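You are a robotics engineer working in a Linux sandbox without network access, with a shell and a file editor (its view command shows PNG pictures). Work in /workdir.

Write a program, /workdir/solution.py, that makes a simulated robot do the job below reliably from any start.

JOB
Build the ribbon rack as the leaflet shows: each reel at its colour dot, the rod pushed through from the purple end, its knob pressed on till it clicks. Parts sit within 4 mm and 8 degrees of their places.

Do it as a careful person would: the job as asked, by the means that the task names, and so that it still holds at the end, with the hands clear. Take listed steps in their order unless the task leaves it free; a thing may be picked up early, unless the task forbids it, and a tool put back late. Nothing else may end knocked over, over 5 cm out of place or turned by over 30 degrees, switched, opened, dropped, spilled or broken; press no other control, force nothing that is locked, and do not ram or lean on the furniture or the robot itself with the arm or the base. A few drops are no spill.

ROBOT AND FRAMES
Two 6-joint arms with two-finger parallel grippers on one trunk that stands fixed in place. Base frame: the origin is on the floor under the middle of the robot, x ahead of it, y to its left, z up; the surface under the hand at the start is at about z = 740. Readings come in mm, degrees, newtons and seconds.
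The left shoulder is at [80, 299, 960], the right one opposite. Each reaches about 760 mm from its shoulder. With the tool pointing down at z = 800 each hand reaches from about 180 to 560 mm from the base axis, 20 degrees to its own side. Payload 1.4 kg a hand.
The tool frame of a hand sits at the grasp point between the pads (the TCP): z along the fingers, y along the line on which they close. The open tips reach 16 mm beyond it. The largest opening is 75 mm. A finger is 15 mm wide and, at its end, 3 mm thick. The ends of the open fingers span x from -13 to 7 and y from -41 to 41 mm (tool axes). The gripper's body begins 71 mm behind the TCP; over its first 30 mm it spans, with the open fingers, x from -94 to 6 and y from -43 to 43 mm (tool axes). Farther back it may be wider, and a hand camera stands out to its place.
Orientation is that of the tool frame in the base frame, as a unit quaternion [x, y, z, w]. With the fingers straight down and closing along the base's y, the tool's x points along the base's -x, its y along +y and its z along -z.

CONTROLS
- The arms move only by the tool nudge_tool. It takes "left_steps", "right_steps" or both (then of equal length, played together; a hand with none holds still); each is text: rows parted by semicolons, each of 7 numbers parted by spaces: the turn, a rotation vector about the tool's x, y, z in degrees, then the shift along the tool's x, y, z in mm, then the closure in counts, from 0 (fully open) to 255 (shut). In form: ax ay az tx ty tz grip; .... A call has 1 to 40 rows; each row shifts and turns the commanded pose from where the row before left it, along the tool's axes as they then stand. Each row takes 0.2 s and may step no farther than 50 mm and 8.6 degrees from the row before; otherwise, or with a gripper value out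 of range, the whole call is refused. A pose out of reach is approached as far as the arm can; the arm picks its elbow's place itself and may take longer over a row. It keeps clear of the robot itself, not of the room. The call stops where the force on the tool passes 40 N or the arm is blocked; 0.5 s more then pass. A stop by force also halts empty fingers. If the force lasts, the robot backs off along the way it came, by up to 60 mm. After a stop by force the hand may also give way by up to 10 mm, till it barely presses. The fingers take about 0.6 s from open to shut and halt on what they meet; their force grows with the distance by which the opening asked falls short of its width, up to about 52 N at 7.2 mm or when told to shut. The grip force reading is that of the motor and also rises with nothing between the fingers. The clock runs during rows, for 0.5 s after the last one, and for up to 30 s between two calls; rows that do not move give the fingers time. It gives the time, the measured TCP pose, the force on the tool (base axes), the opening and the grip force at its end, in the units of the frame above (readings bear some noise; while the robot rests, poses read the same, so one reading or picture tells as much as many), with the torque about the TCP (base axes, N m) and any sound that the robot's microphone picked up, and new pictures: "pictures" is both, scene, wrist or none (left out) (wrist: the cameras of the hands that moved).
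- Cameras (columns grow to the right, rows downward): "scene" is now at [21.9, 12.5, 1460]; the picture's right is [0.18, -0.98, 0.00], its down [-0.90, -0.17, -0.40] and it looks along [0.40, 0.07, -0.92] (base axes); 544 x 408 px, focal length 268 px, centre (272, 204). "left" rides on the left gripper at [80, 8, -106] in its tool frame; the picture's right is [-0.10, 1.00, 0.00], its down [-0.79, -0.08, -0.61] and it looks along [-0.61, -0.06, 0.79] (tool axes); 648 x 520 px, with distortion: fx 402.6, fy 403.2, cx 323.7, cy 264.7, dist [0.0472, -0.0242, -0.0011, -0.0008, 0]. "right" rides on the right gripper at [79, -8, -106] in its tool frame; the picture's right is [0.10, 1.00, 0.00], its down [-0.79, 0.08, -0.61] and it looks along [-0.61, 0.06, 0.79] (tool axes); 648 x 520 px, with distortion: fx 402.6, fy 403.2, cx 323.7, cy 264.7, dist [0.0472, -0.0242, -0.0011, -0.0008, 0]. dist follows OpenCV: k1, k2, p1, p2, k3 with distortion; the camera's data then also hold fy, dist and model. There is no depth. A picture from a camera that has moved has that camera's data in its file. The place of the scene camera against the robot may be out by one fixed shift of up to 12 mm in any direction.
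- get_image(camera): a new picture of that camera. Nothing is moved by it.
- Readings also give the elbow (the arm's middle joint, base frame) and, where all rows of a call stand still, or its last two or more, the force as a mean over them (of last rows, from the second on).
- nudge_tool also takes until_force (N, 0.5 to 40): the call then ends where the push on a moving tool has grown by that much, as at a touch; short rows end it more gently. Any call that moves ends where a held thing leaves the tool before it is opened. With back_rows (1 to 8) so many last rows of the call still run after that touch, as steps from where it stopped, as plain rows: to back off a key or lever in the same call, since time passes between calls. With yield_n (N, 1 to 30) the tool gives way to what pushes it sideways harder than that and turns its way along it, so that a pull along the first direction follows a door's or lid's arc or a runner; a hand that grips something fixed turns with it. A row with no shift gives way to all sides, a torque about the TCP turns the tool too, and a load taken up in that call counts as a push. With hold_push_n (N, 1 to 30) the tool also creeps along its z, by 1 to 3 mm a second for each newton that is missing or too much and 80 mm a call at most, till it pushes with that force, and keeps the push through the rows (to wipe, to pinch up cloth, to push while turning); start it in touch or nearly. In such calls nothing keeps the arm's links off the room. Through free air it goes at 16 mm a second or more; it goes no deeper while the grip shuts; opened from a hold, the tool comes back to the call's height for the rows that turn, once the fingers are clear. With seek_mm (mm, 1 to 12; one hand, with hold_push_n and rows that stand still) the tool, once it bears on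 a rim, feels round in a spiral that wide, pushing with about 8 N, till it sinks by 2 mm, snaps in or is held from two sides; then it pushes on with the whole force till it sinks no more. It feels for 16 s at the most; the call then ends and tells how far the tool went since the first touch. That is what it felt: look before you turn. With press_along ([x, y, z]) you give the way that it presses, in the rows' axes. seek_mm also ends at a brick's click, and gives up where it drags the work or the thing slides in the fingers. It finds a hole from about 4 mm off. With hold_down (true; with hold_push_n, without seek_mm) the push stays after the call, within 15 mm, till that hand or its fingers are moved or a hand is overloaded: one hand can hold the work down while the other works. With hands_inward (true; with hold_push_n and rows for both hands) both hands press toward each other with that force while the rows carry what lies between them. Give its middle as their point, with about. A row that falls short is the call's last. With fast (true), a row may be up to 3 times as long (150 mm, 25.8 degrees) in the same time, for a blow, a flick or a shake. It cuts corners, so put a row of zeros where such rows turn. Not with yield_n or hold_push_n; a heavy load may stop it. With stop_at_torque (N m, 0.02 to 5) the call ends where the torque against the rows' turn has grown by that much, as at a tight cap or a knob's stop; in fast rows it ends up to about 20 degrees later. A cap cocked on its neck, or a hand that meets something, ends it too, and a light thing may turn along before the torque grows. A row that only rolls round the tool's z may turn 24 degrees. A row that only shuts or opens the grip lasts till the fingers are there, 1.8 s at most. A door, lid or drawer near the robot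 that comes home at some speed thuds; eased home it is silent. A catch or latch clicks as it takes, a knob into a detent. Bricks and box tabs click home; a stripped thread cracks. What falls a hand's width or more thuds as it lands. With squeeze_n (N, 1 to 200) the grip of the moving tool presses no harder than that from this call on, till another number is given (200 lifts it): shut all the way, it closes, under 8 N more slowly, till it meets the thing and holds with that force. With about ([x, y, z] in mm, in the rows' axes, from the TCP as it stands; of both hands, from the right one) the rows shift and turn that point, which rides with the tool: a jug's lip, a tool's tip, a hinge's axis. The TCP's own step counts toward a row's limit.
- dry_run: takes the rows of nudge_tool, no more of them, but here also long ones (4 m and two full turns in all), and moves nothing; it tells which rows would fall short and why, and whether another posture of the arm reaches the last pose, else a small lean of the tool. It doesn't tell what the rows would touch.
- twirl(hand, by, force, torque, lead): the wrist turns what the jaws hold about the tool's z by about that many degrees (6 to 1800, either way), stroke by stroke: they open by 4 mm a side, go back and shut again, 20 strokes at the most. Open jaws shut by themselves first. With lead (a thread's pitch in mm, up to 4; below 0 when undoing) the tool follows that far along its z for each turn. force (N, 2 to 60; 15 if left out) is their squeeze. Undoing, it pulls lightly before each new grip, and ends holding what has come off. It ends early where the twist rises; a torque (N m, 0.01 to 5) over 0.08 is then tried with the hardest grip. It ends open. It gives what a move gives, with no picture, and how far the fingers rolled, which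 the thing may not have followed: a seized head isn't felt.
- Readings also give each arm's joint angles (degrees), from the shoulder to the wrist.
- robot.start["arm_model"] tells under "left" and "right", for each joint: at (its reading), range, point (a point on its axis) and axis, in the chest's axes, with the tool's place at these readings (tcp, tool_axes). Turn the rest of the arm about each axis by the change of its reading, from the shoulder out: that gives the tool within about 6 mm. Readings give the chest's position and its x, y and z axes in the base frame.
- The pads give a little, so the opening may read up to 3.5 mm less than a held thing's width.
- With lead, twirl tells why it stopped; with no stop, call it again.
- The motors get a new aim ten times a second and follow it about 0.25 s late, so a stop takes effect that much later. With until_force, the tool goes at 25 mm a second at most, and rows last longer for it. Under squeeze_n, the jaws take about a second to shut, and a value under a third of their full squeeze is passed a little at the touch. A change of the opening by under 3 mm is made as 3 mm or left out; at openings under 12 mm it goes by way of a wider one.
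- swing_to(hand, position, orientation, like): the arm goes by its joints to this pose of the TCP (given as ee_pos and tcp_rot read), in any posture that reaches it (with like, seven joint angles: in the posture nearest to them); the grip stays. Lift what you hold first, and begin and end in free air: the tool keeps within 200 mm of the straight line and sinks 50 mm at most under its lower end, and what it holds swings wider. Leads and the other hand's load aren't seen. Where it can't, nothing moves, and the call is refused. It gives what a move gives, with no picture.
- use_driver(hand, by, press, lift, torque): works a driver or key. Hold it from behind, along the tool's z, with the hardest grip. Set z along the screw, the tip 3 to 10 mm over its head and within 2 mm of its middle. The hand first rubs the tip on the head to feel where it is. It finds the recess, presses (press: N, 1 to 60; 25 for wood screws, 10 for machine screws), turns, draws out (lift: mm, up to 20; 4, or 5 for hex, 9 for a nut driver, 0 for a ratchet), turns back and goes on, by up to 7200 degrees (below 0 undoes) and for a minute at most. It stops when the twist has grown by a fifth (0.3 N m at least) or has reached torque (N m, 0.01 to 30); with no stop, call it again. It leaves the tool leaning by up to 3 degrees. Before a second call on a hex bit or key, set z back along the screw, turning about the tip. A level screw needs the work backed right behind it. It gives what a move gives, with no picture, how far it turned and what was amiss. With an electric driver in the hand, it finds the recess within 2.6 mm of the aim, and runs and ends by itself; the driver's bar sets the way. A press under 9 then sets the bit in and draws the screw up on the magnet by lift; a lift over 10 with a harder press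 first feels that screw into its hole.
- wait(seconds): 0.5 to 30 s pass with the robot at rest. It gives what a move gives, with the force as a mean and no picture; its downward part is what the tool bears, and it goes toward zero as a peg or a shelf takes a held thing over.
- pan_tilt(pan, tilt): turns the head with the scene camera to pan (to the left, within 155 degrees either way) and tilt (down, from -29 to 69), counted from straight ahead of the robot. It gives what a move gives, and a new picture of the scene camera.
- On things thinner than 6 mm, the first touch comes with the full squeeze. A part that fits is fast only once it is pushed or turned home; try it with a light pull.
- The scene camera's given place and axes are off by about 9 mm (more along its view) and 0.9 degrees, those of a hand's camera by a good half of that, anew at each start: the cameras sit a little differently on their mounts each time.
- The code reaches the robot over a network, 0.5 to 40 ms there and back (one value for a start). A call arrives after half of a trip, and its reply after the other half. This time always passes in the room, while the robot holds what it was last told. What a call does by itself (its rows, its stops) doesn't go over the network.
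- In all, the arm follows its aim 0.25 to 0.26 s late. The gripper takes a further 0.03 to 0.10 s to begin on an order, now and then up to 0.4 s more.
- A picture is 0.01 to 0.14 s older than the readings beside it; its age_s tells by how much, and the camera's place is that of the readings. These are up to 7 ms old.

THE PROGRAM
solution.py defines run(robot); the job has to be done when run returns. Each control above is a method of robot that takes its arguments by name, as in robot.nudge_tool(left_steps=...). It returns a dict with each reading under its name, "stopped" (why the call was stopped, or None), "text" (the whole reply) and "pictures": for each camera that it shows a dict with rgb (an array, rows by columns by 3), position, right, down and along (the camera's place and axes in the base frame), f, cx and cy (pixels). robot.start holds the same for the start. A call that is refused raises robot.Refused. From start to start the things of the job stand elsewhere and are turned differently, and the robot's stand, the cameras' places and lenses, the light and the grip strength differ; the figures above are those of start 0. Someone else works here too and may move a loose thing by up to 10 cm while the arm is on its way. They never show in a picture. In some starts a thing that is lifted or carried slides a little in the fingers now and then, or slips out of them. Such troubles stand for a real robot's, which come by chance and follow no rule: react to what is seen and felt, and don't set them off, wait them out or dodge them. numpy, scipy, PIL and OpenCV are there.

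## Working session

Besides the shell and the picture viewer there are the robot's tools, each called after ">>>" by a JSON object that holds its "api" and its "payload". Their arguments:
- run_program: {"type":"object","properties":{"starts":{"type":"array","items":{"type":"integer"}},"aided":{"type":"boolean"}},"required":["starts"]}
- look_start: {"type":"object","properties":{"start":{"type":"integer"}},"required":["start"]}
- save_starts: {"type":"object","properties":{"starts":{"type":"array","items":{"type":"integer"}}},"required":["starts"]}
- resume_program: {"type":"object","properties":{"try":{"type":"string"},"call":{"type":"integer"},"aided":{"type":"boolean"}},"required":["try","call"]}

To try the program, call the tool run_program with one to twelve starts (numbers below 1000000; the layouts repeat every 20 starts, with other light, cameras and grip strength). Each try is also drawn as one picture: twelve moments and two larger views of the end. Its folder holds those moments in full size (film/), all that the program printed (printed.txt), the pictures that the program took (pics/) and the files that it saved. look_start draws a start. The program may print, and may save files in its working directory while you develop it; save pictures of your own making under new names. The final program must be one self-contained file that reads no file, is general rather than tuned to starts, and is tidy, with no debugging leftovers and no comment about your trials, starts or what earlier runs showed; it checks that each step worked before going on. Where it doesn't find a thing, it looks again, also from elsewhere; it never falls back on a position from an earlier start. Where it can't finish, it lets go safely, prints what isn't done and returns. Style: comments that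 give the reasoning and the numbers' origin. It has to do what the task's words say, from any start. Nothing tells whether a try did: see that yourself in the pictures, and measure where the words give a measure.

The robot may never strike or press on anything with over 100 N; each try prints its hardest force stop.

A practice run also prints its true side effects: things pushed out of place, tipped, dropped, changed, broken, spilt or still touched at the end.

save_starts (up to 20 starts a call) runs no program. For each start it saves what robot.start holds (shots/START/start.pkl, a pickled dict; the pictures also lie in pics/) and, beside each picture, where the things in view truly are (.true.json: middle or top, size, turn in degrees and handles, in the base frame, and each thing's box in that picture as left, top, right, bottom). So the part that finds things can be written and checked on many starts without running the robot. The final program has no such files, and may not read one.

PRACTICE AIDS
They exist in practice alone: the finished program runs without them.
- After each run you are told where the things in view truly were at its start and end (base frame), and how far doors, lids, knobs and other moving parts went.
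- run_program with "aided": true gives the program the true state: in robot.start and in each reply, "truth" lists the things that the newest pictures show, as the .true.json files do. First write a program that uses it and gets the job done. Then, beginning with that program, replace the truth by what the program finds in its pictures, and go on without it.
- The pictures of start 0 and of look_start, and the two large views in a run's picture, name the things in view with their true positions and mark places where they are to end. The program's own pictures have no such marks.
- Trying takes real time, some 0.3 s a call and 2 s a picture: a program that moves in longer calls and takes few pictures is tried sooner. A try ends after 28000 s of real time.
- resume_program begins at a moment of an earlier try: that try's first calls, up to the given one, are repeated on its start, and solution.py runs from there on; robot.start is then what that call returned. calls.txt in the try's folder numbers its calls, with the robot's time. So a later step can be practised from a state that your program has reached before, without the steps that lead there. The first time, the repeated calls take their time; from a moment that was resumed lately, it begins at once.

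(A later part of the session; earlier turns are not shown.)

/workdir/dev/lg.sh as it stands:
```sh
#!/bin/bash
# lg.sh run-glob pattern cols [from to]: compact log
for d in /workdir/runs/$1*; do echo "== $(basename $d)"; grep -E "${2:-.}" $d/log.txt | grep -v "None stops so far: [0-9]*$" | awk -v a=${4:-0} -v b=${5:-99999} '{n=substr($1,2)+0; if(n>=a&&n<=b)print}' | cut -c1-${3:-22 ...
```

```bash
cd /workdir; dev/lg.sh 024 "TROUBLE|>>|stuck|wide|ROD|KNOB" 150; for d in runs/024*; do echo $d taps $(grep -c " tap " $d/log.txt) homes $(grep -c " home " $d/log.txt) rodaims $(grep -c " in \[" $d/log.txt) rodsteps $(grep -c "  rod \[" $d/log.txt) knobtries $(grep -c "press 2 " $d/log.txt) $(grep "press" $d/log.txt | grep -E "press 4 " | awk '{printf "%s ", $4}') click $(grep " press " $d/log.txt | tail -1 | awk '{print $3}'); done
```

```text
== 024_start60
[1] >> dry_run None every row is in reach
[3] >> dry_run None every row is in reach
[6] >> dry_run None every row is in reach
[9] >> dry_run None every row is in reach
[12] >> dry_run None every row is in reach
[15] >> dry_run None every row is in reach
[18] >> dry_run None every row is in reach
[21] >> dry_run None every row is in reach
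[24] >> dry_run None every row is in reach
[27] >> dry_run None every row is in reach
[29] >> dry_run None every row is in reach
[32] >> dry_run None every row is in reach
[35] >> dry_run None every row is in reach
[38] >> dry_run None every row is in reach
[41] >> dry_run None every row is in reach
[44] >> dry_run None every row is in reach
[47] >> dry_run None every row is in reach
[50] >> dry_run None every row is in reach
[52] >> dry_run None every row is in reach
[55] >> dry_run None every row is in reach
[57] >> dry_run None every row is in reach
[60] >> dry_run None every row is in reach
[63] >> dry_run None right hand would fall short: row 6, 7, 8, 9, 10, 11, 12, 13, 14, 15, 16, 17, 18 (row 6: the arm would meet the robot's body; sh
[64] >> dry_run None right hand would fall short: row 8, 9, 10, 11, 12, 13, 14, 15, 16, 17, 18 (row 8: the arm would meet the robot's body; short by
[65] >> dry_run None right hand would fall short: row 11, 12, 13, 14, 15, 16 (row 11: the arm would meet the robot's body; short by 10.0 mm and 5.0 
[66] >> dry_run None right hand would fall short: row 4, 5, 6, 7, 8, 9, 10, 11, 12 (row 4: the arm would meet the robot's body; short by 4.0 mm and 
[67] >> dry_run None right hand would fall short: row 7, 8, 9, 10, 11, 12 (row 7: the arm would meet the robot's body; short by 5.0 mm and 5.0 degre
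[68] >> dry_run None right hand would fall short: row 7, 8, 9 (row 7: the arm would meet the robot's body; short by 21.0 mm and 2.0 degrees; no clea
[69] >> dry_run None right hand would fall short: row 9, 10, 11, 12, 13, 14, 15, 16, 17, 18, 19, 20 (row 9: the arm would meet the robot's body; sho
[70] >> dry_run None every row is in reach
[74] >> dry_run None every row is in reach
[83] >> dry_run None every row is in reach
[86] >> dry_run None every row is in reach
[90] >> dry_run None every row is in reach
[93] >> dry_run None every row is in reach
[111] >> dry_run None every row is in reach
[114] >> dry_run None every row is in reach
[117] >> dry_run None every row is in reach
[119] >> dry_run None every row is in reach
[122] >> dry_run None every row is in reach
[125] >> dry_run None every row is in reach
[128] >> dry_run None every row is in reach
[131] >> dry_run None every row is in reach
[133] >> dry_run None every row is in reach
[136] >> dry_run None every row is in reach
[139] >> dry_run None every row is in reach
[143] >> dry_run None every row is in reach
[151] >> dry_run None every row is in reach
[154] >> dry_run None every row is in reach
[158] >> dry_run None every row is in reach
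[161] >> dry_run None every row is in reach
[185] >> dry_run None every row is in reach
[188] >> dry_run None every row is in reach
[192] >> dry_run None every row is in reach
[200] >> dry_run None every row is in reach
[203] >> dry_run None every row is in reach
[207] >> dry_run None every row is in reach
[210] >> dry_run None every row is in reach
[228] >> dry_run None every row is in reach
[231] >> dry_run None right hand would fall short: row 9, 10, 11, 12, 13, 14, 15, 16, 17, 18 (row 9: the arm would meet the robot's body; short by 3
[232] >> dry_run None right hand would fall short: row 11, 12, 13, 14, 15, 16, 17, 18 (row 11: the arm would meet the robot's body; short by 7.0 mm 
[233] >> dry_run None right hand would fall short: row 11, 12, 13, 14, 15, 16 (row 11: the arm would meet the robot's body; short by 3.0 mm and 2.0 
[234] >> dry_run None right hand would fall short: row 5, 6, 7, 8, 9, 10, 11, 12 (row 5: the arm would meet the robot's body; short by 6.0 mm and 4.
[235] >> dry_run None right hand would fall short: row 10, 11, 12 (row 10: the arm would meet the robot's body; short by 6.0 mm and 4.0 degrees; no 
[236] >> dry_run None right hand would fall short: row 11, 12 (row 11: the arm would meet the robot's body; short by 28.0 mm and 4.0 degrees; no cle
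[237] >> dry_run None right hand would fall short: row 11, 12, 13, 14, 15, 16, 17, 18, 19, 20 (row 11: the arm would meet the robot's body; short by
[238] >> dry_run None every row is in reach
[242] >> dry_run None every row is in reach
[251] >> dry_run None every row is in reach
[254] >> dry_run None every row is in reach
[258] >> dry_run None every row is in reach
[261] >> dry_run None every row is in reach
[281] >> dry_run None every row is in reach
[284] >> dry_run None every row is in reach
[288] >> dry_run None every row is in reach
[297] >> dry_run None every row is in reach
[300] >> dry_run None every row is in reach
[304] >> dry_run None every row is in reach
[307] >> dry_run None every row is in reach
[327] >> dry_run None every row is in reach
[330] >> dry_run None every row is in reach
[334] >> dry_run None every row is in reach
[343] >> dry_run None every row is in reach
[346] >> dry_run None every row is in reach
[350] >> dry_run None every row is in reach
[353] >> dry_run None every row is in reach
[371] >> dry_run None every row is in reach
[373] >> dry_run None every row is in reach
[376] >> dry_run None every row is in reach
[380] >> dry_run None every row is in reach
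[389] >> dry_run None every row is in reach
[392] >> dry_run None every row is in reach
[408] >> dry_run None every row is in reach
[411] >> dry_run None every row is in reach
[415] >> dry_run None every row is in reach
[423] >> dry_run None every row is in reach
[426] >> dry_run None every row is in reach
[444] >> dry_run None every row is in reach
[447] >> dry_run None left hand would fall short: row 11, 12, 13, 14, 15, 16 (row 11: the arm would meet the robot's body; short by 4.0 mm and 3.0 d
[448] >> dry_run None left hand would fall short: row 12, 13, 14, 15, 16 (row 12: the arm would meet the robot's body; short by 5.0 mm and 2.0 degre
[449] >> dry_run None left hand would fall short: row 13, 14, 15, 16 (row 13: the arm would meet the robot's body; short by 7.0 mm and 2.0 degrees; 
[450] >> dry_run None every row is in reach
[454] >> dry_run None every row is in reach
[462] >> dry_run None every row is in reach
[465] >> dry_run None every row is in reach
[481] >> dry_run None every row is in reach
[484] >> dry_run None every row is in reach
[488] >> dry_run None every row is in reach
[496] >> dry_run None every row is in reach
[499] >> dry_run None every row is in reach
[516] >> dry_run None every row is in reach
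[519] >> dry_run None left hand would fall short: row 8, 9, 10, 11, 12, 13, 14, 15, 16, 17, 18 (row 8: the arm would meet the robot's body; short by
[520] >> dry_run None left hand would fall short: row 10, 11, 12, 13, 14, 15, 16 (row 10: the arm would meet the robot's body; short by 4.0 mm and 4
[521] >> dry_run None left hand would fall short: row 12, 13, 14, 15, 16 (row 12: the arm would meet the robot's body; short by 6.0 mm and 4.0 degre
[522] >> dry_run None every row is in reach
[526] >> dry_run None every row is in reach
[534] >> dry_run None every row is in reach
[537] >> dry_run None every row is in reach
[562] ROD
[563] >> dry_run None every row is in reach
[565] >> dry_run None every row is in reach
[568] >> dry_run None every row is in reach
[571] >> dry_run None every row is in reach
[575] >> dry_run None every row is in reach
[584] >> dry_run None every row is in reach
[594] >> dry_run None every row is in reach
[616] KNOB
[617] >> dry_run None every row is in reach
[620] >> dry_run None every row is in reach
[624] >> dry_run None every row is in reach
[633] >> dry_run None every row is in reach
[638] >> dry_run None every row is in reach
[719] >> dry_run None every row is in reach
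[720] >> nudge_tool None heard: snap
[727] >> dry_run None every row is in reach
[735] >> dry_run None every row is in reach
[738] >> dry_run None every row is in reach
== 024_start62
[1] >> dry_run None every row is in reach
[3] >> dry_run None every row is in reach
[6] >> dry_run None every row is in reach
[9] >> dry_run None every row is in reach
[12] >> dry_run None every row is in reach
[15] >> dry_run None every row is in reach
[18] >> dry_run None every row is in reach
[21] >> dry_run None every row is in reach
[24] >> dry_run None every row is in reach
[27] >> dry_run None every row is in reach
[29] >> dry_run None every row is in reach
[32] >> dry_run None every row is in reach
[35] >> dry_run None every row is in reach
[38] >> dry_run None every row is in reach
[41] >> dry_run None every row is in reach
[44] >> dry_run None every row is in reach
[47] >> dry_run None every row is in reach
[50] >> dry_run None every row is in reach
[52] >> dry_run None every row is in reach
[55] >> dry_run None every row is in reach
[57] >> dry_run None every row is in reach
[60] >> dry_run None every row is in reach
[63] >> dry_run None every row is in reach
[67] >> dry_run None every row is in reach
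[76] >> dry_run None every row is in reach
[79] >> dry_run None every row is in reach
[83] >> dry_run None every row is in reach
[86] >> dry_run None every row is in reach
[110] >> dry_run None every row is in reach
[113] >> dry_run None every row is in reach
[121] >> dry_run None every row is in reach
[124] >> dry_run None every row is in reach
[128] >> dry_run None every row is in reach
[131] >> dry_run None every row is in reach
[149] >> dry_run None every row is in reach
[151] >> dry_run None every row is in reach
[154] >> dry_run None every row is in reach
[158] >> dry_run None every row is in reach
[167] >> dry_run None every row is in reach
[170] >> dry_run None every row is in reach
[174] >> dry_run None every row is in reach
[177] >> dry_run None every row is in reach
[194] >> dry_run None every row is in reach
[197] >> dry_run None every row is in reach
[201] >> dry_run None every row is in reach
[211] >> dry_run None every row is in reach
[214] >> dry_run None every row is in reach
[218] >> dry_run None every row is in reach
[221] >> dry_run None every row is in reach
[241] >> dry_run None every row is in reach
[244] >> dry_run None every row is in reach
[252] >> dry_run None every row is in reach
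[255] >> dry_run None every row is in reach
[259] >> dry_run None every row is in reach
[262] >> dry_run None every row is in reach
[282] >> dry_run None every row is in reach
[284] >> dry_run None every row is in reach
[287] >> dry_run None every row is in reach
[291] >> dry_run None every row is in reach
[304] >> dry_run None every row is in reach
[307] >> dry_run None every row is in reach
[311] >> dry_run None every row is in reach
[314] >> dry_run None every row is in reach
[333] >> dry_run None every row is in reach
[336] >> dry_run None every row is in reach
[345] >> dry_run None every row is in reach
[348] >> dry_run None every row is in reach
[352] >> dry_run None every row is in reach
[355] >> dry_run None every row is in reach
[377] >> dry_run None every row is in reach
[379] >> dry_run None every row is in reach
[382] >> dry_run None every row is in reach
[386] >> dry_run None every row is in reach
[394] >> dry_run None every row is in reach
[397] >> dry_run None every row is in reach
[401] >> dry_run None every row is in reach
[404] >> dry_run None every row is in reach
[427] >> dry_run None every row is in reach
[430] >> dry_run None every row is in reach
[442] >> dry_run None every row is in reach
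[445] >> dry_run None every row is in reach
[449] >> dry_run None every row is in reach
[452] >> dry_run None every row is in reach
[482] >> dry_run None every row is in reach
[484] >> dry_run None every row is in reach
[487] >> dry_run None every row is in reach
[491] >> dry_run None every row is in reach
[500] >> dry_run None every row is in reach
[503] >> dry_run None every row is in reach
[507] >> dry_run None every row is in reach
[510] >> dry_run None every row is in reach
[540] >> dry_run None every row is in reach
[543] >> dry_run None every row is in reach
[546] >> dry_run None every row is in reach
[548] >> dry_run None every row is in reach
[551] >> dry_run None every row is in reach
[554] >> dry_run None every row is in reach
[557] >> dry_run None every row is in reach
[560] >> dry_run None every row is in reach
[564] >> dry_run None every row is in reach
[572] >> dry_run None every row is in reach
[575] >> dry_run None every row is in reach
[594] >> dry_run None every row is in reach
[597] >> dry_run None every row is in reach
[601] >> dry_run None every row is in reach
[613] >> dry_run None every row is in reach
[616] >> dry_run None every row is in reach
[639] >> dry_run None every row is in reach
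[642] >> dry_run None every row is in reach
[646] >> dry_run None every row is in reach
[655] >> dry_run None every row is in reach
[658] >> dry_run None every row is in reach
[713] >> dry_run None every row is in reach
[716] >> dry_run None every row is in reach
[720] >> dry_run None every row is in reach
[729] >> dry_run None every row is in reach
[732] >> dry_run None every row is in reach
[749] >> dry_run None every row is in reach
[752] >> dry_run None every row is in reach
[756] >> dry_run None every row is in reach
[764] >> dry_run None every row is in reach
[767] >> dry_run None every row is in reach
[782] ROD
[783] >> dry_run None every row is in reach
[785] >> dry_run None every row is in reach
[788] >> dry_run None every row is in reach
[791] >> dry_run None every row is in reach
[795] >> dry_run None every row is in reach
[804] >> dry_run None every row is in reach
[829] >> dry_run None every row is in reach
[862] KNOB
[863] >> dry_run None every row is in reach
[866] >> dry_run None every row is in reach
[874] >> dry_run None every row is in reach
[876] >> dry_run None every row is in reach
[879] >> dry_run None every row is in reach
[882] >> dry_run None every row is in reach
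[886] >> dry_run None every row is in reach
[898] >> dry_run None every row is in reach
[903] >> dry_run None every row is in reach
[907] >> dry_run None every row is in reach
[928] >> nudge_tool None heard: snap
[935] >> dry_run None every row is in reach
[943] >> dry_run None every row is in reach
[946] >> dry_run None every row is in reach
== 024_start63
[1] >> dry_run None every row is in reach
[3] >> dry_run None every row is in reach
[6] >> dry_run None every row is in reach
[9] >> dry_run None every row is in reach
[12] >> dry_run None every row is in reach
[15] >> dry_run None every row is in reach
[18] >> dry_run None every row is in reach
[21] >> dry_run None every row is in reach
[24] >> dry_run None every row is in reach
[27] >> dry_run None every row is in reach
[29] >> dry_run None every row is in reach
[32] >> dry_run None every row is in reach
[35] >> dry_run None every row is in reach
[38] >> dry_run None every row is in reach
[41] >> dry_run None every row is in reach
< truncated lines 302-791 >
...w is in reach
[508] >> dry_run None every row is in reach
[518] >> dry_run None every row is in reach
[521] >> dry_run None every row is in reach
[546] >> dry_run None every row is in reach
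[549] >> dry_run None every row is in reach
[553] >> dry_run None every row is in reach
[562] >> dry_run None every row is in reach
[565] >> dry_run None every row is in reach
[580] >> dry_run None every row is in reach
[583] >> dry_run None every row is in reach
[587] >> dry_run None every row is in reach
[595] >> dry_run None every row is in reach
[599] >> dry_run None every row is in reach
[627] >> dry_run None every row is in reach
[630] >> dry_run None every row is in reach
[634] >> dry_run None every row is in reach
[644] >> dry_run None every row is in reach
[647] >> dry_run None every row is in reach
[675] >> dry_run None every row is in reach
[678] >> dry_run None every row is in reach
[682] >> dry_run None every row is in reach
[690] >> dry_run None every row is in reach
[693] >> dry_run None every row is in reach
[710] ROD
[711] >> dry_run None every row is in reach
[713] >> dry_run None every row is in reach
[716] >> dry_run None every row is in reach
[719] >> dry_run None every row is in reach
[723] >> dry_run None every row is in reach
[735] >> dry_run None every row is in reach
[754] >> dry_run None every row is in reach
[776] KNOB
[777] >> dry_run None every row is in reach
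[780] >> dry_run None every row is in reach
[788] >> dry_run None every row is in reach
[790] >> dry_run None every row is in reach
[793] >> dry_run None every row is in reach
[796] >> dry_run None every row is in reach
[800] >> dry_run None every row is in reach
[815] >> dry_run None every row is in reach
[820] >> dry_run None every row is in reach
[824] >> dry_run None every row is in reach
[864] >> dry_run None every row is in reach
[865] >> nudge_tool None heard: snap
[872] >> dry_run None every row is in reach
[880] >> dry_run None every row is in reach
[883] >> dry_run None every row is in reach
== 024_start72
[1] >> dry_run None every row is in reach
[3] >> dry_run None every row is in reach
[6] >> dry_run None every row is in reach
[9] >> dry_run None every row is in reach
[12] >> dry_run None every row is in reach
[15] >> dry_run None every row is in reach
[18] >> dry_run None every row is in reach
[21] >> dry_run None every row is in reach
[24] >> dry_run None every row is in reach
[27] >> dry_run None every row is in reach
[29] >> dry_run None every row is in reach
[32] >> dry_run None every row is in reach
[35] >> dry_run None every row is in reach
[38] >> dry_run None every row is in reach
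[41] >> dry_run None every row is in reach
[44] >> dry_run None every row is in reach
[47] >> dry_run None every row is in reach
[50] >> dry_run None every row is in reach
[52] >> dry_run None every row is in reach
[55] >> dry_run None every row is in reach
[57] >> dry_run None every row is in reach
[60] >> dry_run None every row is in reach
[63] >> dry_run None every row is in reach
[67] >> dry_run None every row is in reach
[75] >> dry_run None every row is in reach
[78] >> dry_run None every row is in reach
[82] >> dry_run None every row is in reach
[85] >> dry_run None every row is in reach
[105] >> dry_run None every row is in reach
[108] >> dry_run None every row is in reach
[116] >> dry_run None every row is in reach
[119] >> dry_run None every row is in reach
[123] >> dry_run None every row is in reach
[126] >> dry_run None every row is in reach
[155] >> dry_run None every row is in reach
[157] >> dry_run None every row is in reach
[160] >> dry_run None every row is in reach
[164] >> dry_run None every row is in reach
[183] >> dry_run None every row is in reach
[186] >> dry_run None every row is in reach
[190] >> dry_run None every row is in reach
[193] >> dry_run None every row is in reach
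[213] >> dry_run None every row is in reach
[216] >> dry_run None every row is in reach
[220] >> dry_run None every row is in reach
[229] >> dry_run None every row is in reach
[232] >> dry_run None every row is in reach
[236] >> dry_run None every row is in reach
[239] >> dry_run None every row is in reach
[275] >> dry_run None every row is in reach
[278] >> dry_run None every row is in reach
[286] >> dry_run None every row is in reach
[289] >> dry_run None every row is in reach
[293] >> dry_run None every row is in reach
[296] >> dry_run None every row is in reach
[315] >> dry_run None every row is in reach
[317] >> dry_run None every row is in reach
[320] >> dry_run None every row is in reach
[324] >> dry_run None every row is in reach
[332] >> dry_run None every row is in reach
[335] >> dry_run None every row is in reach
[339] >> dry_run None every row is in reach
[342] >> dry_run None every row is in reach
[364] >> dry_run None every row is in reach
[367] >> dry_run None every row is in reach
[375] >> dry_run None every row is in reach
[378] >> dry_run None every row is in reach
[382] >> dry_run None every row is in reach
[385] >> dry_run None every row is in reach
[403] >> dry_run None every row is in reach
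[405] >> dry_run None every row is in reach
[408] >> dry_run None every row is in reach
[412] >> dry_run None every row is in reach
[421] >> dry_run None every row is in reach
[424] >> dry_run None every row is in reach
[428] >> dry_run None every row is in reach
[431] >> dry_run None every row is in reach
[453] >> dry_run None every row is in reach
[456] >> dry_run None every row is in reach
[460] >> dry_run None every row is in reach
[470] >> dry_run None every row is in reach
[473] >> dry_run None every row is in reach
[477] >> dry_run None every row is in reach
[480] >> dry_run None every row is in reach
[501] >> dry_run None every row is in reach
[504] >> dry_run None every row is in reach
[507] >> dry_run None every row is in reach
[509] >> dry_run None every row is in reach
[512] >> dry_run None every row is in reach
[515] >> dry_run None every row is in reach
[518] >> dry_run None every row is in reach
[521] >> dry_run None every row is in reach
[524] >> dry_run None every row is in reach
[528] >> dry_run None every row is in reach
[537] >> dry_run None every row is in reach
[540] >> dry_run None every row is in reach
[558] >> dry_run None every row is in reach
[561] >> dry_run None every row is in reach
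[565] >> dry_run None every row is in reach
[577] >> dry_run None every row is in reach
[580] >> dry_run None every row is in reach
[596] >> dry_run None every row is in reach
[599] >> dry_run None every row is in reach
[603] >> dry_run None every row is in reach
[611] >> dry_run None every row is in reach
[614] >> dry_run None every row is in reach
[632] >> dry_run None every row is in reach
[635] >> dry_run None every row is in reach
[639] >> dry_run None every row is in reach
[647] >> dry_run None every row is in reach
[650] >> dry_run None every row is in reach
[667] >> dry_run None every row is in reach
[670] >> dry_run None every row is in reach
[674] >> dry_run None every row is in reach
[682] >> dry_run None every row is in reach
[685] >> dry_run None every row is in reach
[703] ROD
[704] >> dry_run None every row is in reach
[706] >> dry_run None every row is in reach
[709] >> dry_run None every row is in reach
[712] >> dry_run None every row is in reach
[716] >> dry_run None every row is in reach
[725] >> dry_run None every row is in reach
[745] >> dry_run None every row is in reach
[767] KNOB
[768] >> dry_run None every row is in reach
[771] >> dry_run None every row is in reach
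[775] >> dry_run None every row is in reach
[784] >> dry_run None every row is in reach
[789] >> dry_run None every row is in reach
[804] >> nudge_tool None heard: snap
[811] >> dry_run None every row is in reach
[819] >> dry_run None every row is in reach
[822] >> dry_run None every row is in reach
== 024_start77
[1] >> dry_run None every row is in reach
[3] >> dry_run None every row is in reach
[6] >> dry_run None every row is in reach
[9] >> dry_run None every row is in reach
[12] >> dry_run None every row is in reach
[15] >> dry_run None every row is in reach
[18] >> dry_run None every row is in reach
[21] >> dry_run None every row is in reach
[24] >> dry_run None every row is in reach
[27] >> dry_run None every row is in reach
[29] >> dry_run None every row is in reach
[32] >> dry_run None every row is in reach
[35] >> dry_run None every row is in reach
[38] >> dry_run None every row is in reach
[41] >> dry_run None every row is in reach
[44] >> dry_run None every row is in reach
[47] >> dry_run None every row is in reach
[50] >> dry_run None every row is in reach
[52] >> dry_run None every row is in reach
[55] >> dry_run None every row is in reach
[57] >> dry_run None every row is in reach
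[60] >> dry_run None every row is in reach
[63] >> dry_run None every row is in reach
[67] >> dry_run None every row is in reach
[76] >> dry_run None every row is in reach
[79] >> dry_run None every row is in reach
[83] >> dry_run None every row is in reach
[86] >> dry_run None every row is in reach
[105] >> dry_run None every row is in reach
[108] >> dry_run None every row is in reach
[118] >> dry_run None every row is in reach
[121] >> dry_run None every row is in reach
[125] >> dry_run None every row is in reach
[128] >> dry_run None every row is in reach
[145] >> dry_run None every row is in reach
[147] >> dry_run None every row is in reach
[150] >> dry_run None every row is in reach
[153] >> dry_run None every row is in reach
[155] >> dry_run None every row is in reach
[158] >> dry_run None every row is in reach
[161] >> dry_run None every row is in reach
[164] >> dry_run None every row is in reach
[167] >> dry_run None every row is in reach
[169] >> dry_run None every row is in reach
[172] >> dry_run None every row is in reach
[175] >> dry_run None every row is in reach
[179] >> dry_run None every row is in reach
[187] >> dry_run None every row is in reach
[190] >> dry_run None every row is in reach
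[194] >> dry_run None every row is in reach
[197] >> dry_run None every row is in reach
[220] >> dry_run None every row is in reach
[223] >> dry_run None every row is in reach
[227] >> dry_run None every row is in reach
[235] >> dry_run None every row is in reach
[238] >> dry_run None every row is in reach
[242] >> dry_run None every row is in reach
[245] >> dry_run None every row is in reach
[263] >> dry_run None every row is in reach
[266] >> dry_run None every row is in reach
[274] >> dry_run None every row is in reach
[277] >> dry_run None every row is in reach
[281] >> dry_run None every row is in reach
[284] >> dry_run None every row is in reach
[303] >> dry_run None every row is in reach
[305] >> dry_run None every row is in reach
[308] >> dry_run None every row is in reach
[312] >> dry_run None every row is in reach
[323] >> dry_run None every row is in reach
[326] >> dry_run None every row is in reach
[330] >> dry_run None every row is in reach
[333] >> dry_run None every row is in reach
[350] >> dry_run None every row is in reach
[353] >> dry_run None every row is in reach
[362] >> dry_run None every row is in reach
[365] >> dry_run None every row is in reach
[369] >> dry_run None every row is in reach
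[372] >> dry_run None every row is in reach
[392] >> dry_run None every row is in reach
[394] >> dry_run None every row is in reach
[397] >> dry_run None every row is in reach
[401] >> dry_run None every row is in reach
[409] >> dry_run None every row is in reach
[412] >> dry_run None every row is in reach
[416] >> dry_run None every row is in reach
[419] >> dry_run None every row is in reach
[437] >> dry_run None every row is in reach
[440] >> dry_run None every row is in reach
[444] >> dry_run None every row is in reach
[452] >> dry_run None every row is in reach
[455] >> dry_run None every row is in reach
[459] >> dry_run None every row is in reach
[462] >> dry_run None every row is in reach
[479] >> dry_run None every row is in reach
[481] >> dry_run None every row is in reach
[484] >> dry_run None every row is in reach
[488] >> dry_run None every row is in reach
[497] >> dry_run None every row is in reach
[500] >> dry_run None every row is in reach
[521] >> dry_run None every row is in reach
[524] >> dry_run None every row is in reach
[527] >> dry_run None every row is in reach
[530] >> dry_run None every row is in reach
[533] >> dry_run None every row is in reach
[535] >> dry_run None every row is in reach
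[538] >> dry_run None every row is in reach
[541] >> dry_run None every row is in reach
[543] >> dry_run None every row is in reach
[546] >> dry_run None every row is in reach
[549] >> dry_run None every row is in reach
[552] >> dry_run None every row is in reach
[556] >> dry_run None every row is in reach
[565] >> dry_run None every row is in reach
[568] >> dry_run None every row is in reach
[586] >> dry_run None every row is in reach
[589] >> dry_run None every row is in reach
[593] >> dry_run None every row is in reach
[601] >> dry_run None every row is in reach
[604] >> dry_run None every row is in reach
[628] >> dry_run None every row is in reach
[631] >> dry_run None every row is in reach
[635] >> dry_run None every row is in reach
[643] >> dry_run None every row is in reach
[646] >> dry_run None every row is in reach
[663] >> dry_run None every row is in reach
[666] >> dry_run None every row is in reach
[670] >> dry_run None every row is in reach
[679] >> dry_run None every row is in reach
[682] >> dry_run None every row is in reach
[708] ROD
[709] >> dry_run None every row is in reach
[711] >> dry_run None every row is in reach
[714] >> dry_run None every row is in reach
[717] >> dry_run None every row is in reach
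[721] >> dry_run None every row is in reach
[730] >> dry_run None every row is in reach
[755] >> dry_run None every row is in reach
[802] KNOB
[808] >> dry_run None every row is in reach
[810] >> dry_run None every row is in reach
[813] >> dry_run None every row is in reach
[817] >> dry_run None every row is in reach
[828] >> dry_run None every row is in reach
[833] >> dry_run None every row is in reach
[837] >> dry_run None every row is in reach
[916] >> nudge_tool None heard: snap
[923] >> dry_run None every row is in reach
[931] >> dry_run None every row is in reach
[934] >> dry_run None every row is in reach
runs/024_start60 taps 11 homes 11 rodaims 2 rodsteps 7 knobtries 5 9.2 8.9 8.9 9.0 -0.7 click 16
runs/024_start62 taps 18 homes 16 rodaims 2 rodsteps 10 knobtries 1 -4.1 click 14
runs/024_start63 taps 16 homes 18 rodaims 4 rodsteps 9 knobtries 3 6.1 5.8 -0.7 click 16
runs/024_start66 taps 14 homes 13 rodaims 2 rodsteps 7 knobtries 3 8.1 7.7 -0.7 click 14
runs/024_start69 taps 15 homes 13 rodaims 4 rodsteps 8 knobtries 3 9.7 8.0 0.3 click 14
runs/024_start71 taps 14 homes 14 rodaims 2 rodsteps 7 knobtries 2 4.6 -2.0 click 16
runs/024_start72 taps 15 homes 14 rodaims 2 rodsteps 7 knobtries 1 -3.6 click 14
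runs/024_start77 taps 15 homes 14 rodaims 2 rodsteps 14 knobtries 5 12.2 12.5 2.6 12.4 2.5 click 14
```

```bash
cd /workdir; dev/lg.sh 024_start77 "  rod \[| in \[|aimed|stub|T new rack base" 150 | head -40; dev/lg.sh 024_start69 "  rod \[| in \[|aimed|stub|T new rack base" 150 | head -30
```

```text
== 024_start77
[279] T new rack base [358. 88. 761.] -90.0 0
[751] aimed [-1.43 -11.09 0.29 -1.42 1.36 0.29]
[752] in [0.39 2.52 2.66 -1.52 0.72 0.77] [0. -0.6 0.8]
[753] in [0.24 15.71 3.38 -1.26 0.75 0.74] [0. 0.3 -0.3]
[759] rod [-0.99 -142.81 -1.95 0.08 0.57 -0.03] [-0.69 0.11 1.5] [0. 0. 0.5]
[761] rod [-0.66 -112.45 -1.14 0.12 0.54 0.26] [0.4 -0.1 0.5] [0. 0. 0.5]
[763] rod [-0.34 -82. -1.74 -0.02 0.5 0.14] [-1.01 -0.99 1.51] [0. 0. 0.35]
[765] T new rack base [360. 94. 761.] -91.0 0
[765] rod [0.02 -70.23 -7.2 -2.13 1.08 -1.11] [-1.87 -5.58 3.2] [-0. 0. 0.4]
[767] rod [-0.24 -54.48 -6.69 -1.83 1.2 -0.27] [-0.93 -4.29 0.8] [-0.26 -1.37 0.94]
[769] T new rack base [361. 103. 761.] -91.0 0
[769] rod [-0.47 -53.93 -7.78 -2.42 1.3 -0.66] [-0.3 -4.81 2.59] [-0.18 -1.95 0.66]
[774] rod [0. -42.11 -5.06 -1.52 1.06 -0.18] [-0.39 -1.5 1.2] [-0.13 -2.51 0.94]
[776] rod [0.65 -28.96 -4.75 -1.49 0.7 -0.36] [-0.57 -2. 2.41] [-0.09 -1.91 0.72]
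[778] rod [0.67 -21.7 -5.29 -2.03 0.85 -0.44] [-1.47 -4.21 0.82] [-0.06 -1.63 0.92]
[780] T new rack base [362. 111. 761.] -92.0 0
[780] rod [0.4 -20.91 -5.64 -2.22 1.42 -0.55] [-2.11 -5.12 2.63] [-0.18 -2.11 0.65]
[785] rod [-0.08 -7.89 -4.21 -1.81 0.57 -0.28] [0.34 -1.79 0.01] [-0.46 -2.71 0.94]
[787] rod [0.51 -1.7 -4.26 -1.63 0.54 -0.26] [-1.17 -1.52 1.02] [-0.32 -2.14 0.66]
[788] stub [1.25 -1.65 0.01 0. -0. -0.] 9 0.5
[790] rod [0.84 -0.41 -3.54 -1.23 0.49 -0.59] [3. -0.24 -0.11] [-0.28 -1.65 0.47]
[791] stub [1.5 0. -0. 0. -0. 0.] 7 0.3888888888888889
[796] rod [0.63 1.46 -2.17 -0.82 0.35 -0.36] [1.69 0.13 -0.81] [0.41 -1.16 0.33]
[797] stub [1.18 0.18 -0.02 -0. 0. 0.] 16 0.8888888888888888
[801] stub [1.29 -1.63 -0.01 -0. 0. 0.] 15 0.8333333333333334
[850] aimed [0.4 13.21 -0.59 -0.38 0.49 0.03] [0.52 -1.26 -1.29 -0.41 0.61 0.01]
[872] aimed [0.35 12.65 -0.82 -0.78 0.4 -0.36] [0.72 -1.55 -1.24 -0.49 1.14 -0.28]
[887] aimed [-0.05 13.73 2.35 -0.41 -0.11 -0.26] [-0.13 -2.25 -1.43 -0.72 1.41 -0.06]
[897] aimed [-0.05 14.16 -3.03 0.21 0.13 0.19] [-0.53 -1.17 -0.35 -0.59 1.08 0.29]
[907] aimed [1.95 13.94 0.8 -0.27 -0.7 -0.14] [-0.31 -2.95 -1.11 -1.02 0.74 0.25]
== 024_start69
[691] aimed [-0.03 -10.48 -0.57 -0.06 0.22 0.73]
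[692] in [1.18 0.29 -0.72 -0.22 0.55 0.6] [-1. -3.2 1.2]
[693] in [1.44 10.04 -3.14 -1.2 0.76 0.21] [0.7 -3.3 0.5]
[694] T new rack base [308. 93. 761.] -89.0 0
[699] aimed [0.54 -9.88 -0.32 -0.13 -0.3 -0.1]
[700] in [-0.61 2.17 0.86 0.13 0.19 -0.15] [0.2 0.2 -0.6]
[701] in [0.76 15.15 0.22 -0.22 -0.18 -0.03] [0.5 -0.7 -0.2]
[707] rod [-0.2 -145.26 -0.41 -0.58 -0.04 0.31] [-1.11 0.39 -0.39] [0. 0. 0.5]
[709] rod [1.65 -117.71 -0.38 -0.24 -0.18 -0.1] [-1.2 -0.22 0.5] [-0.03 0. 0.35]
[711] rod [0.11 -89.5 -1.07 -0.03 0.37 0.21] [-0.89 -1.01 -0.11] [-0.08 0. 0.24]
[713] rod [0.59 -61.51 -1.03 0.04 0.28 0.45] [0.01 -0.9 -0.51] [-0.06 -0. 0.17]
[715] rod [-0.22 -44.43 0.08 -0.11 0.23 0.54] [-0.99 -0.71 -0.1] [-0.04 -0. 0.12]
[717] rod [-0.12 -26.52 0.06 -0.18 0.06 0.58] [-0.69 -0.81 0.1] [-0.03 -0. 0.08]
[719] rod [0.08 -8.25 0.18 -0.22 0.49 0.29] [-1.28 -1.52 0.8] [-0.02 -0. 0.06]
[721] rod [0.79 -0.27 0.35 -0.7 0.55 -0.08] [-0.87 -3.71 2.8] [-0.1 -0.16 0.04]
[722] stub [1.14 -0.54 0.01 0. -0. -0.] 15 0.8333333333333334
[726] stub [0.06 -0.77 0. 0. -0. -0.] 17 0.9444444444444444
[757] aimed [0.17 17.33 -0.3 0.01 -0.01 0.31] [2.13 0.92 1.01 0.14 0.86 -0.46]
[768] aimed [-0. 17.19 -0.54 -0.17 -0.7 0.19] [2.26 -1.09 0.8 -0.11 0.46 0.16]
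[779] aimed [-0.38 13.65 2.32 0.52 -0.01 -0.72] [1.86 -2.03 1.23 -0.09 0.64 -0.07]
```

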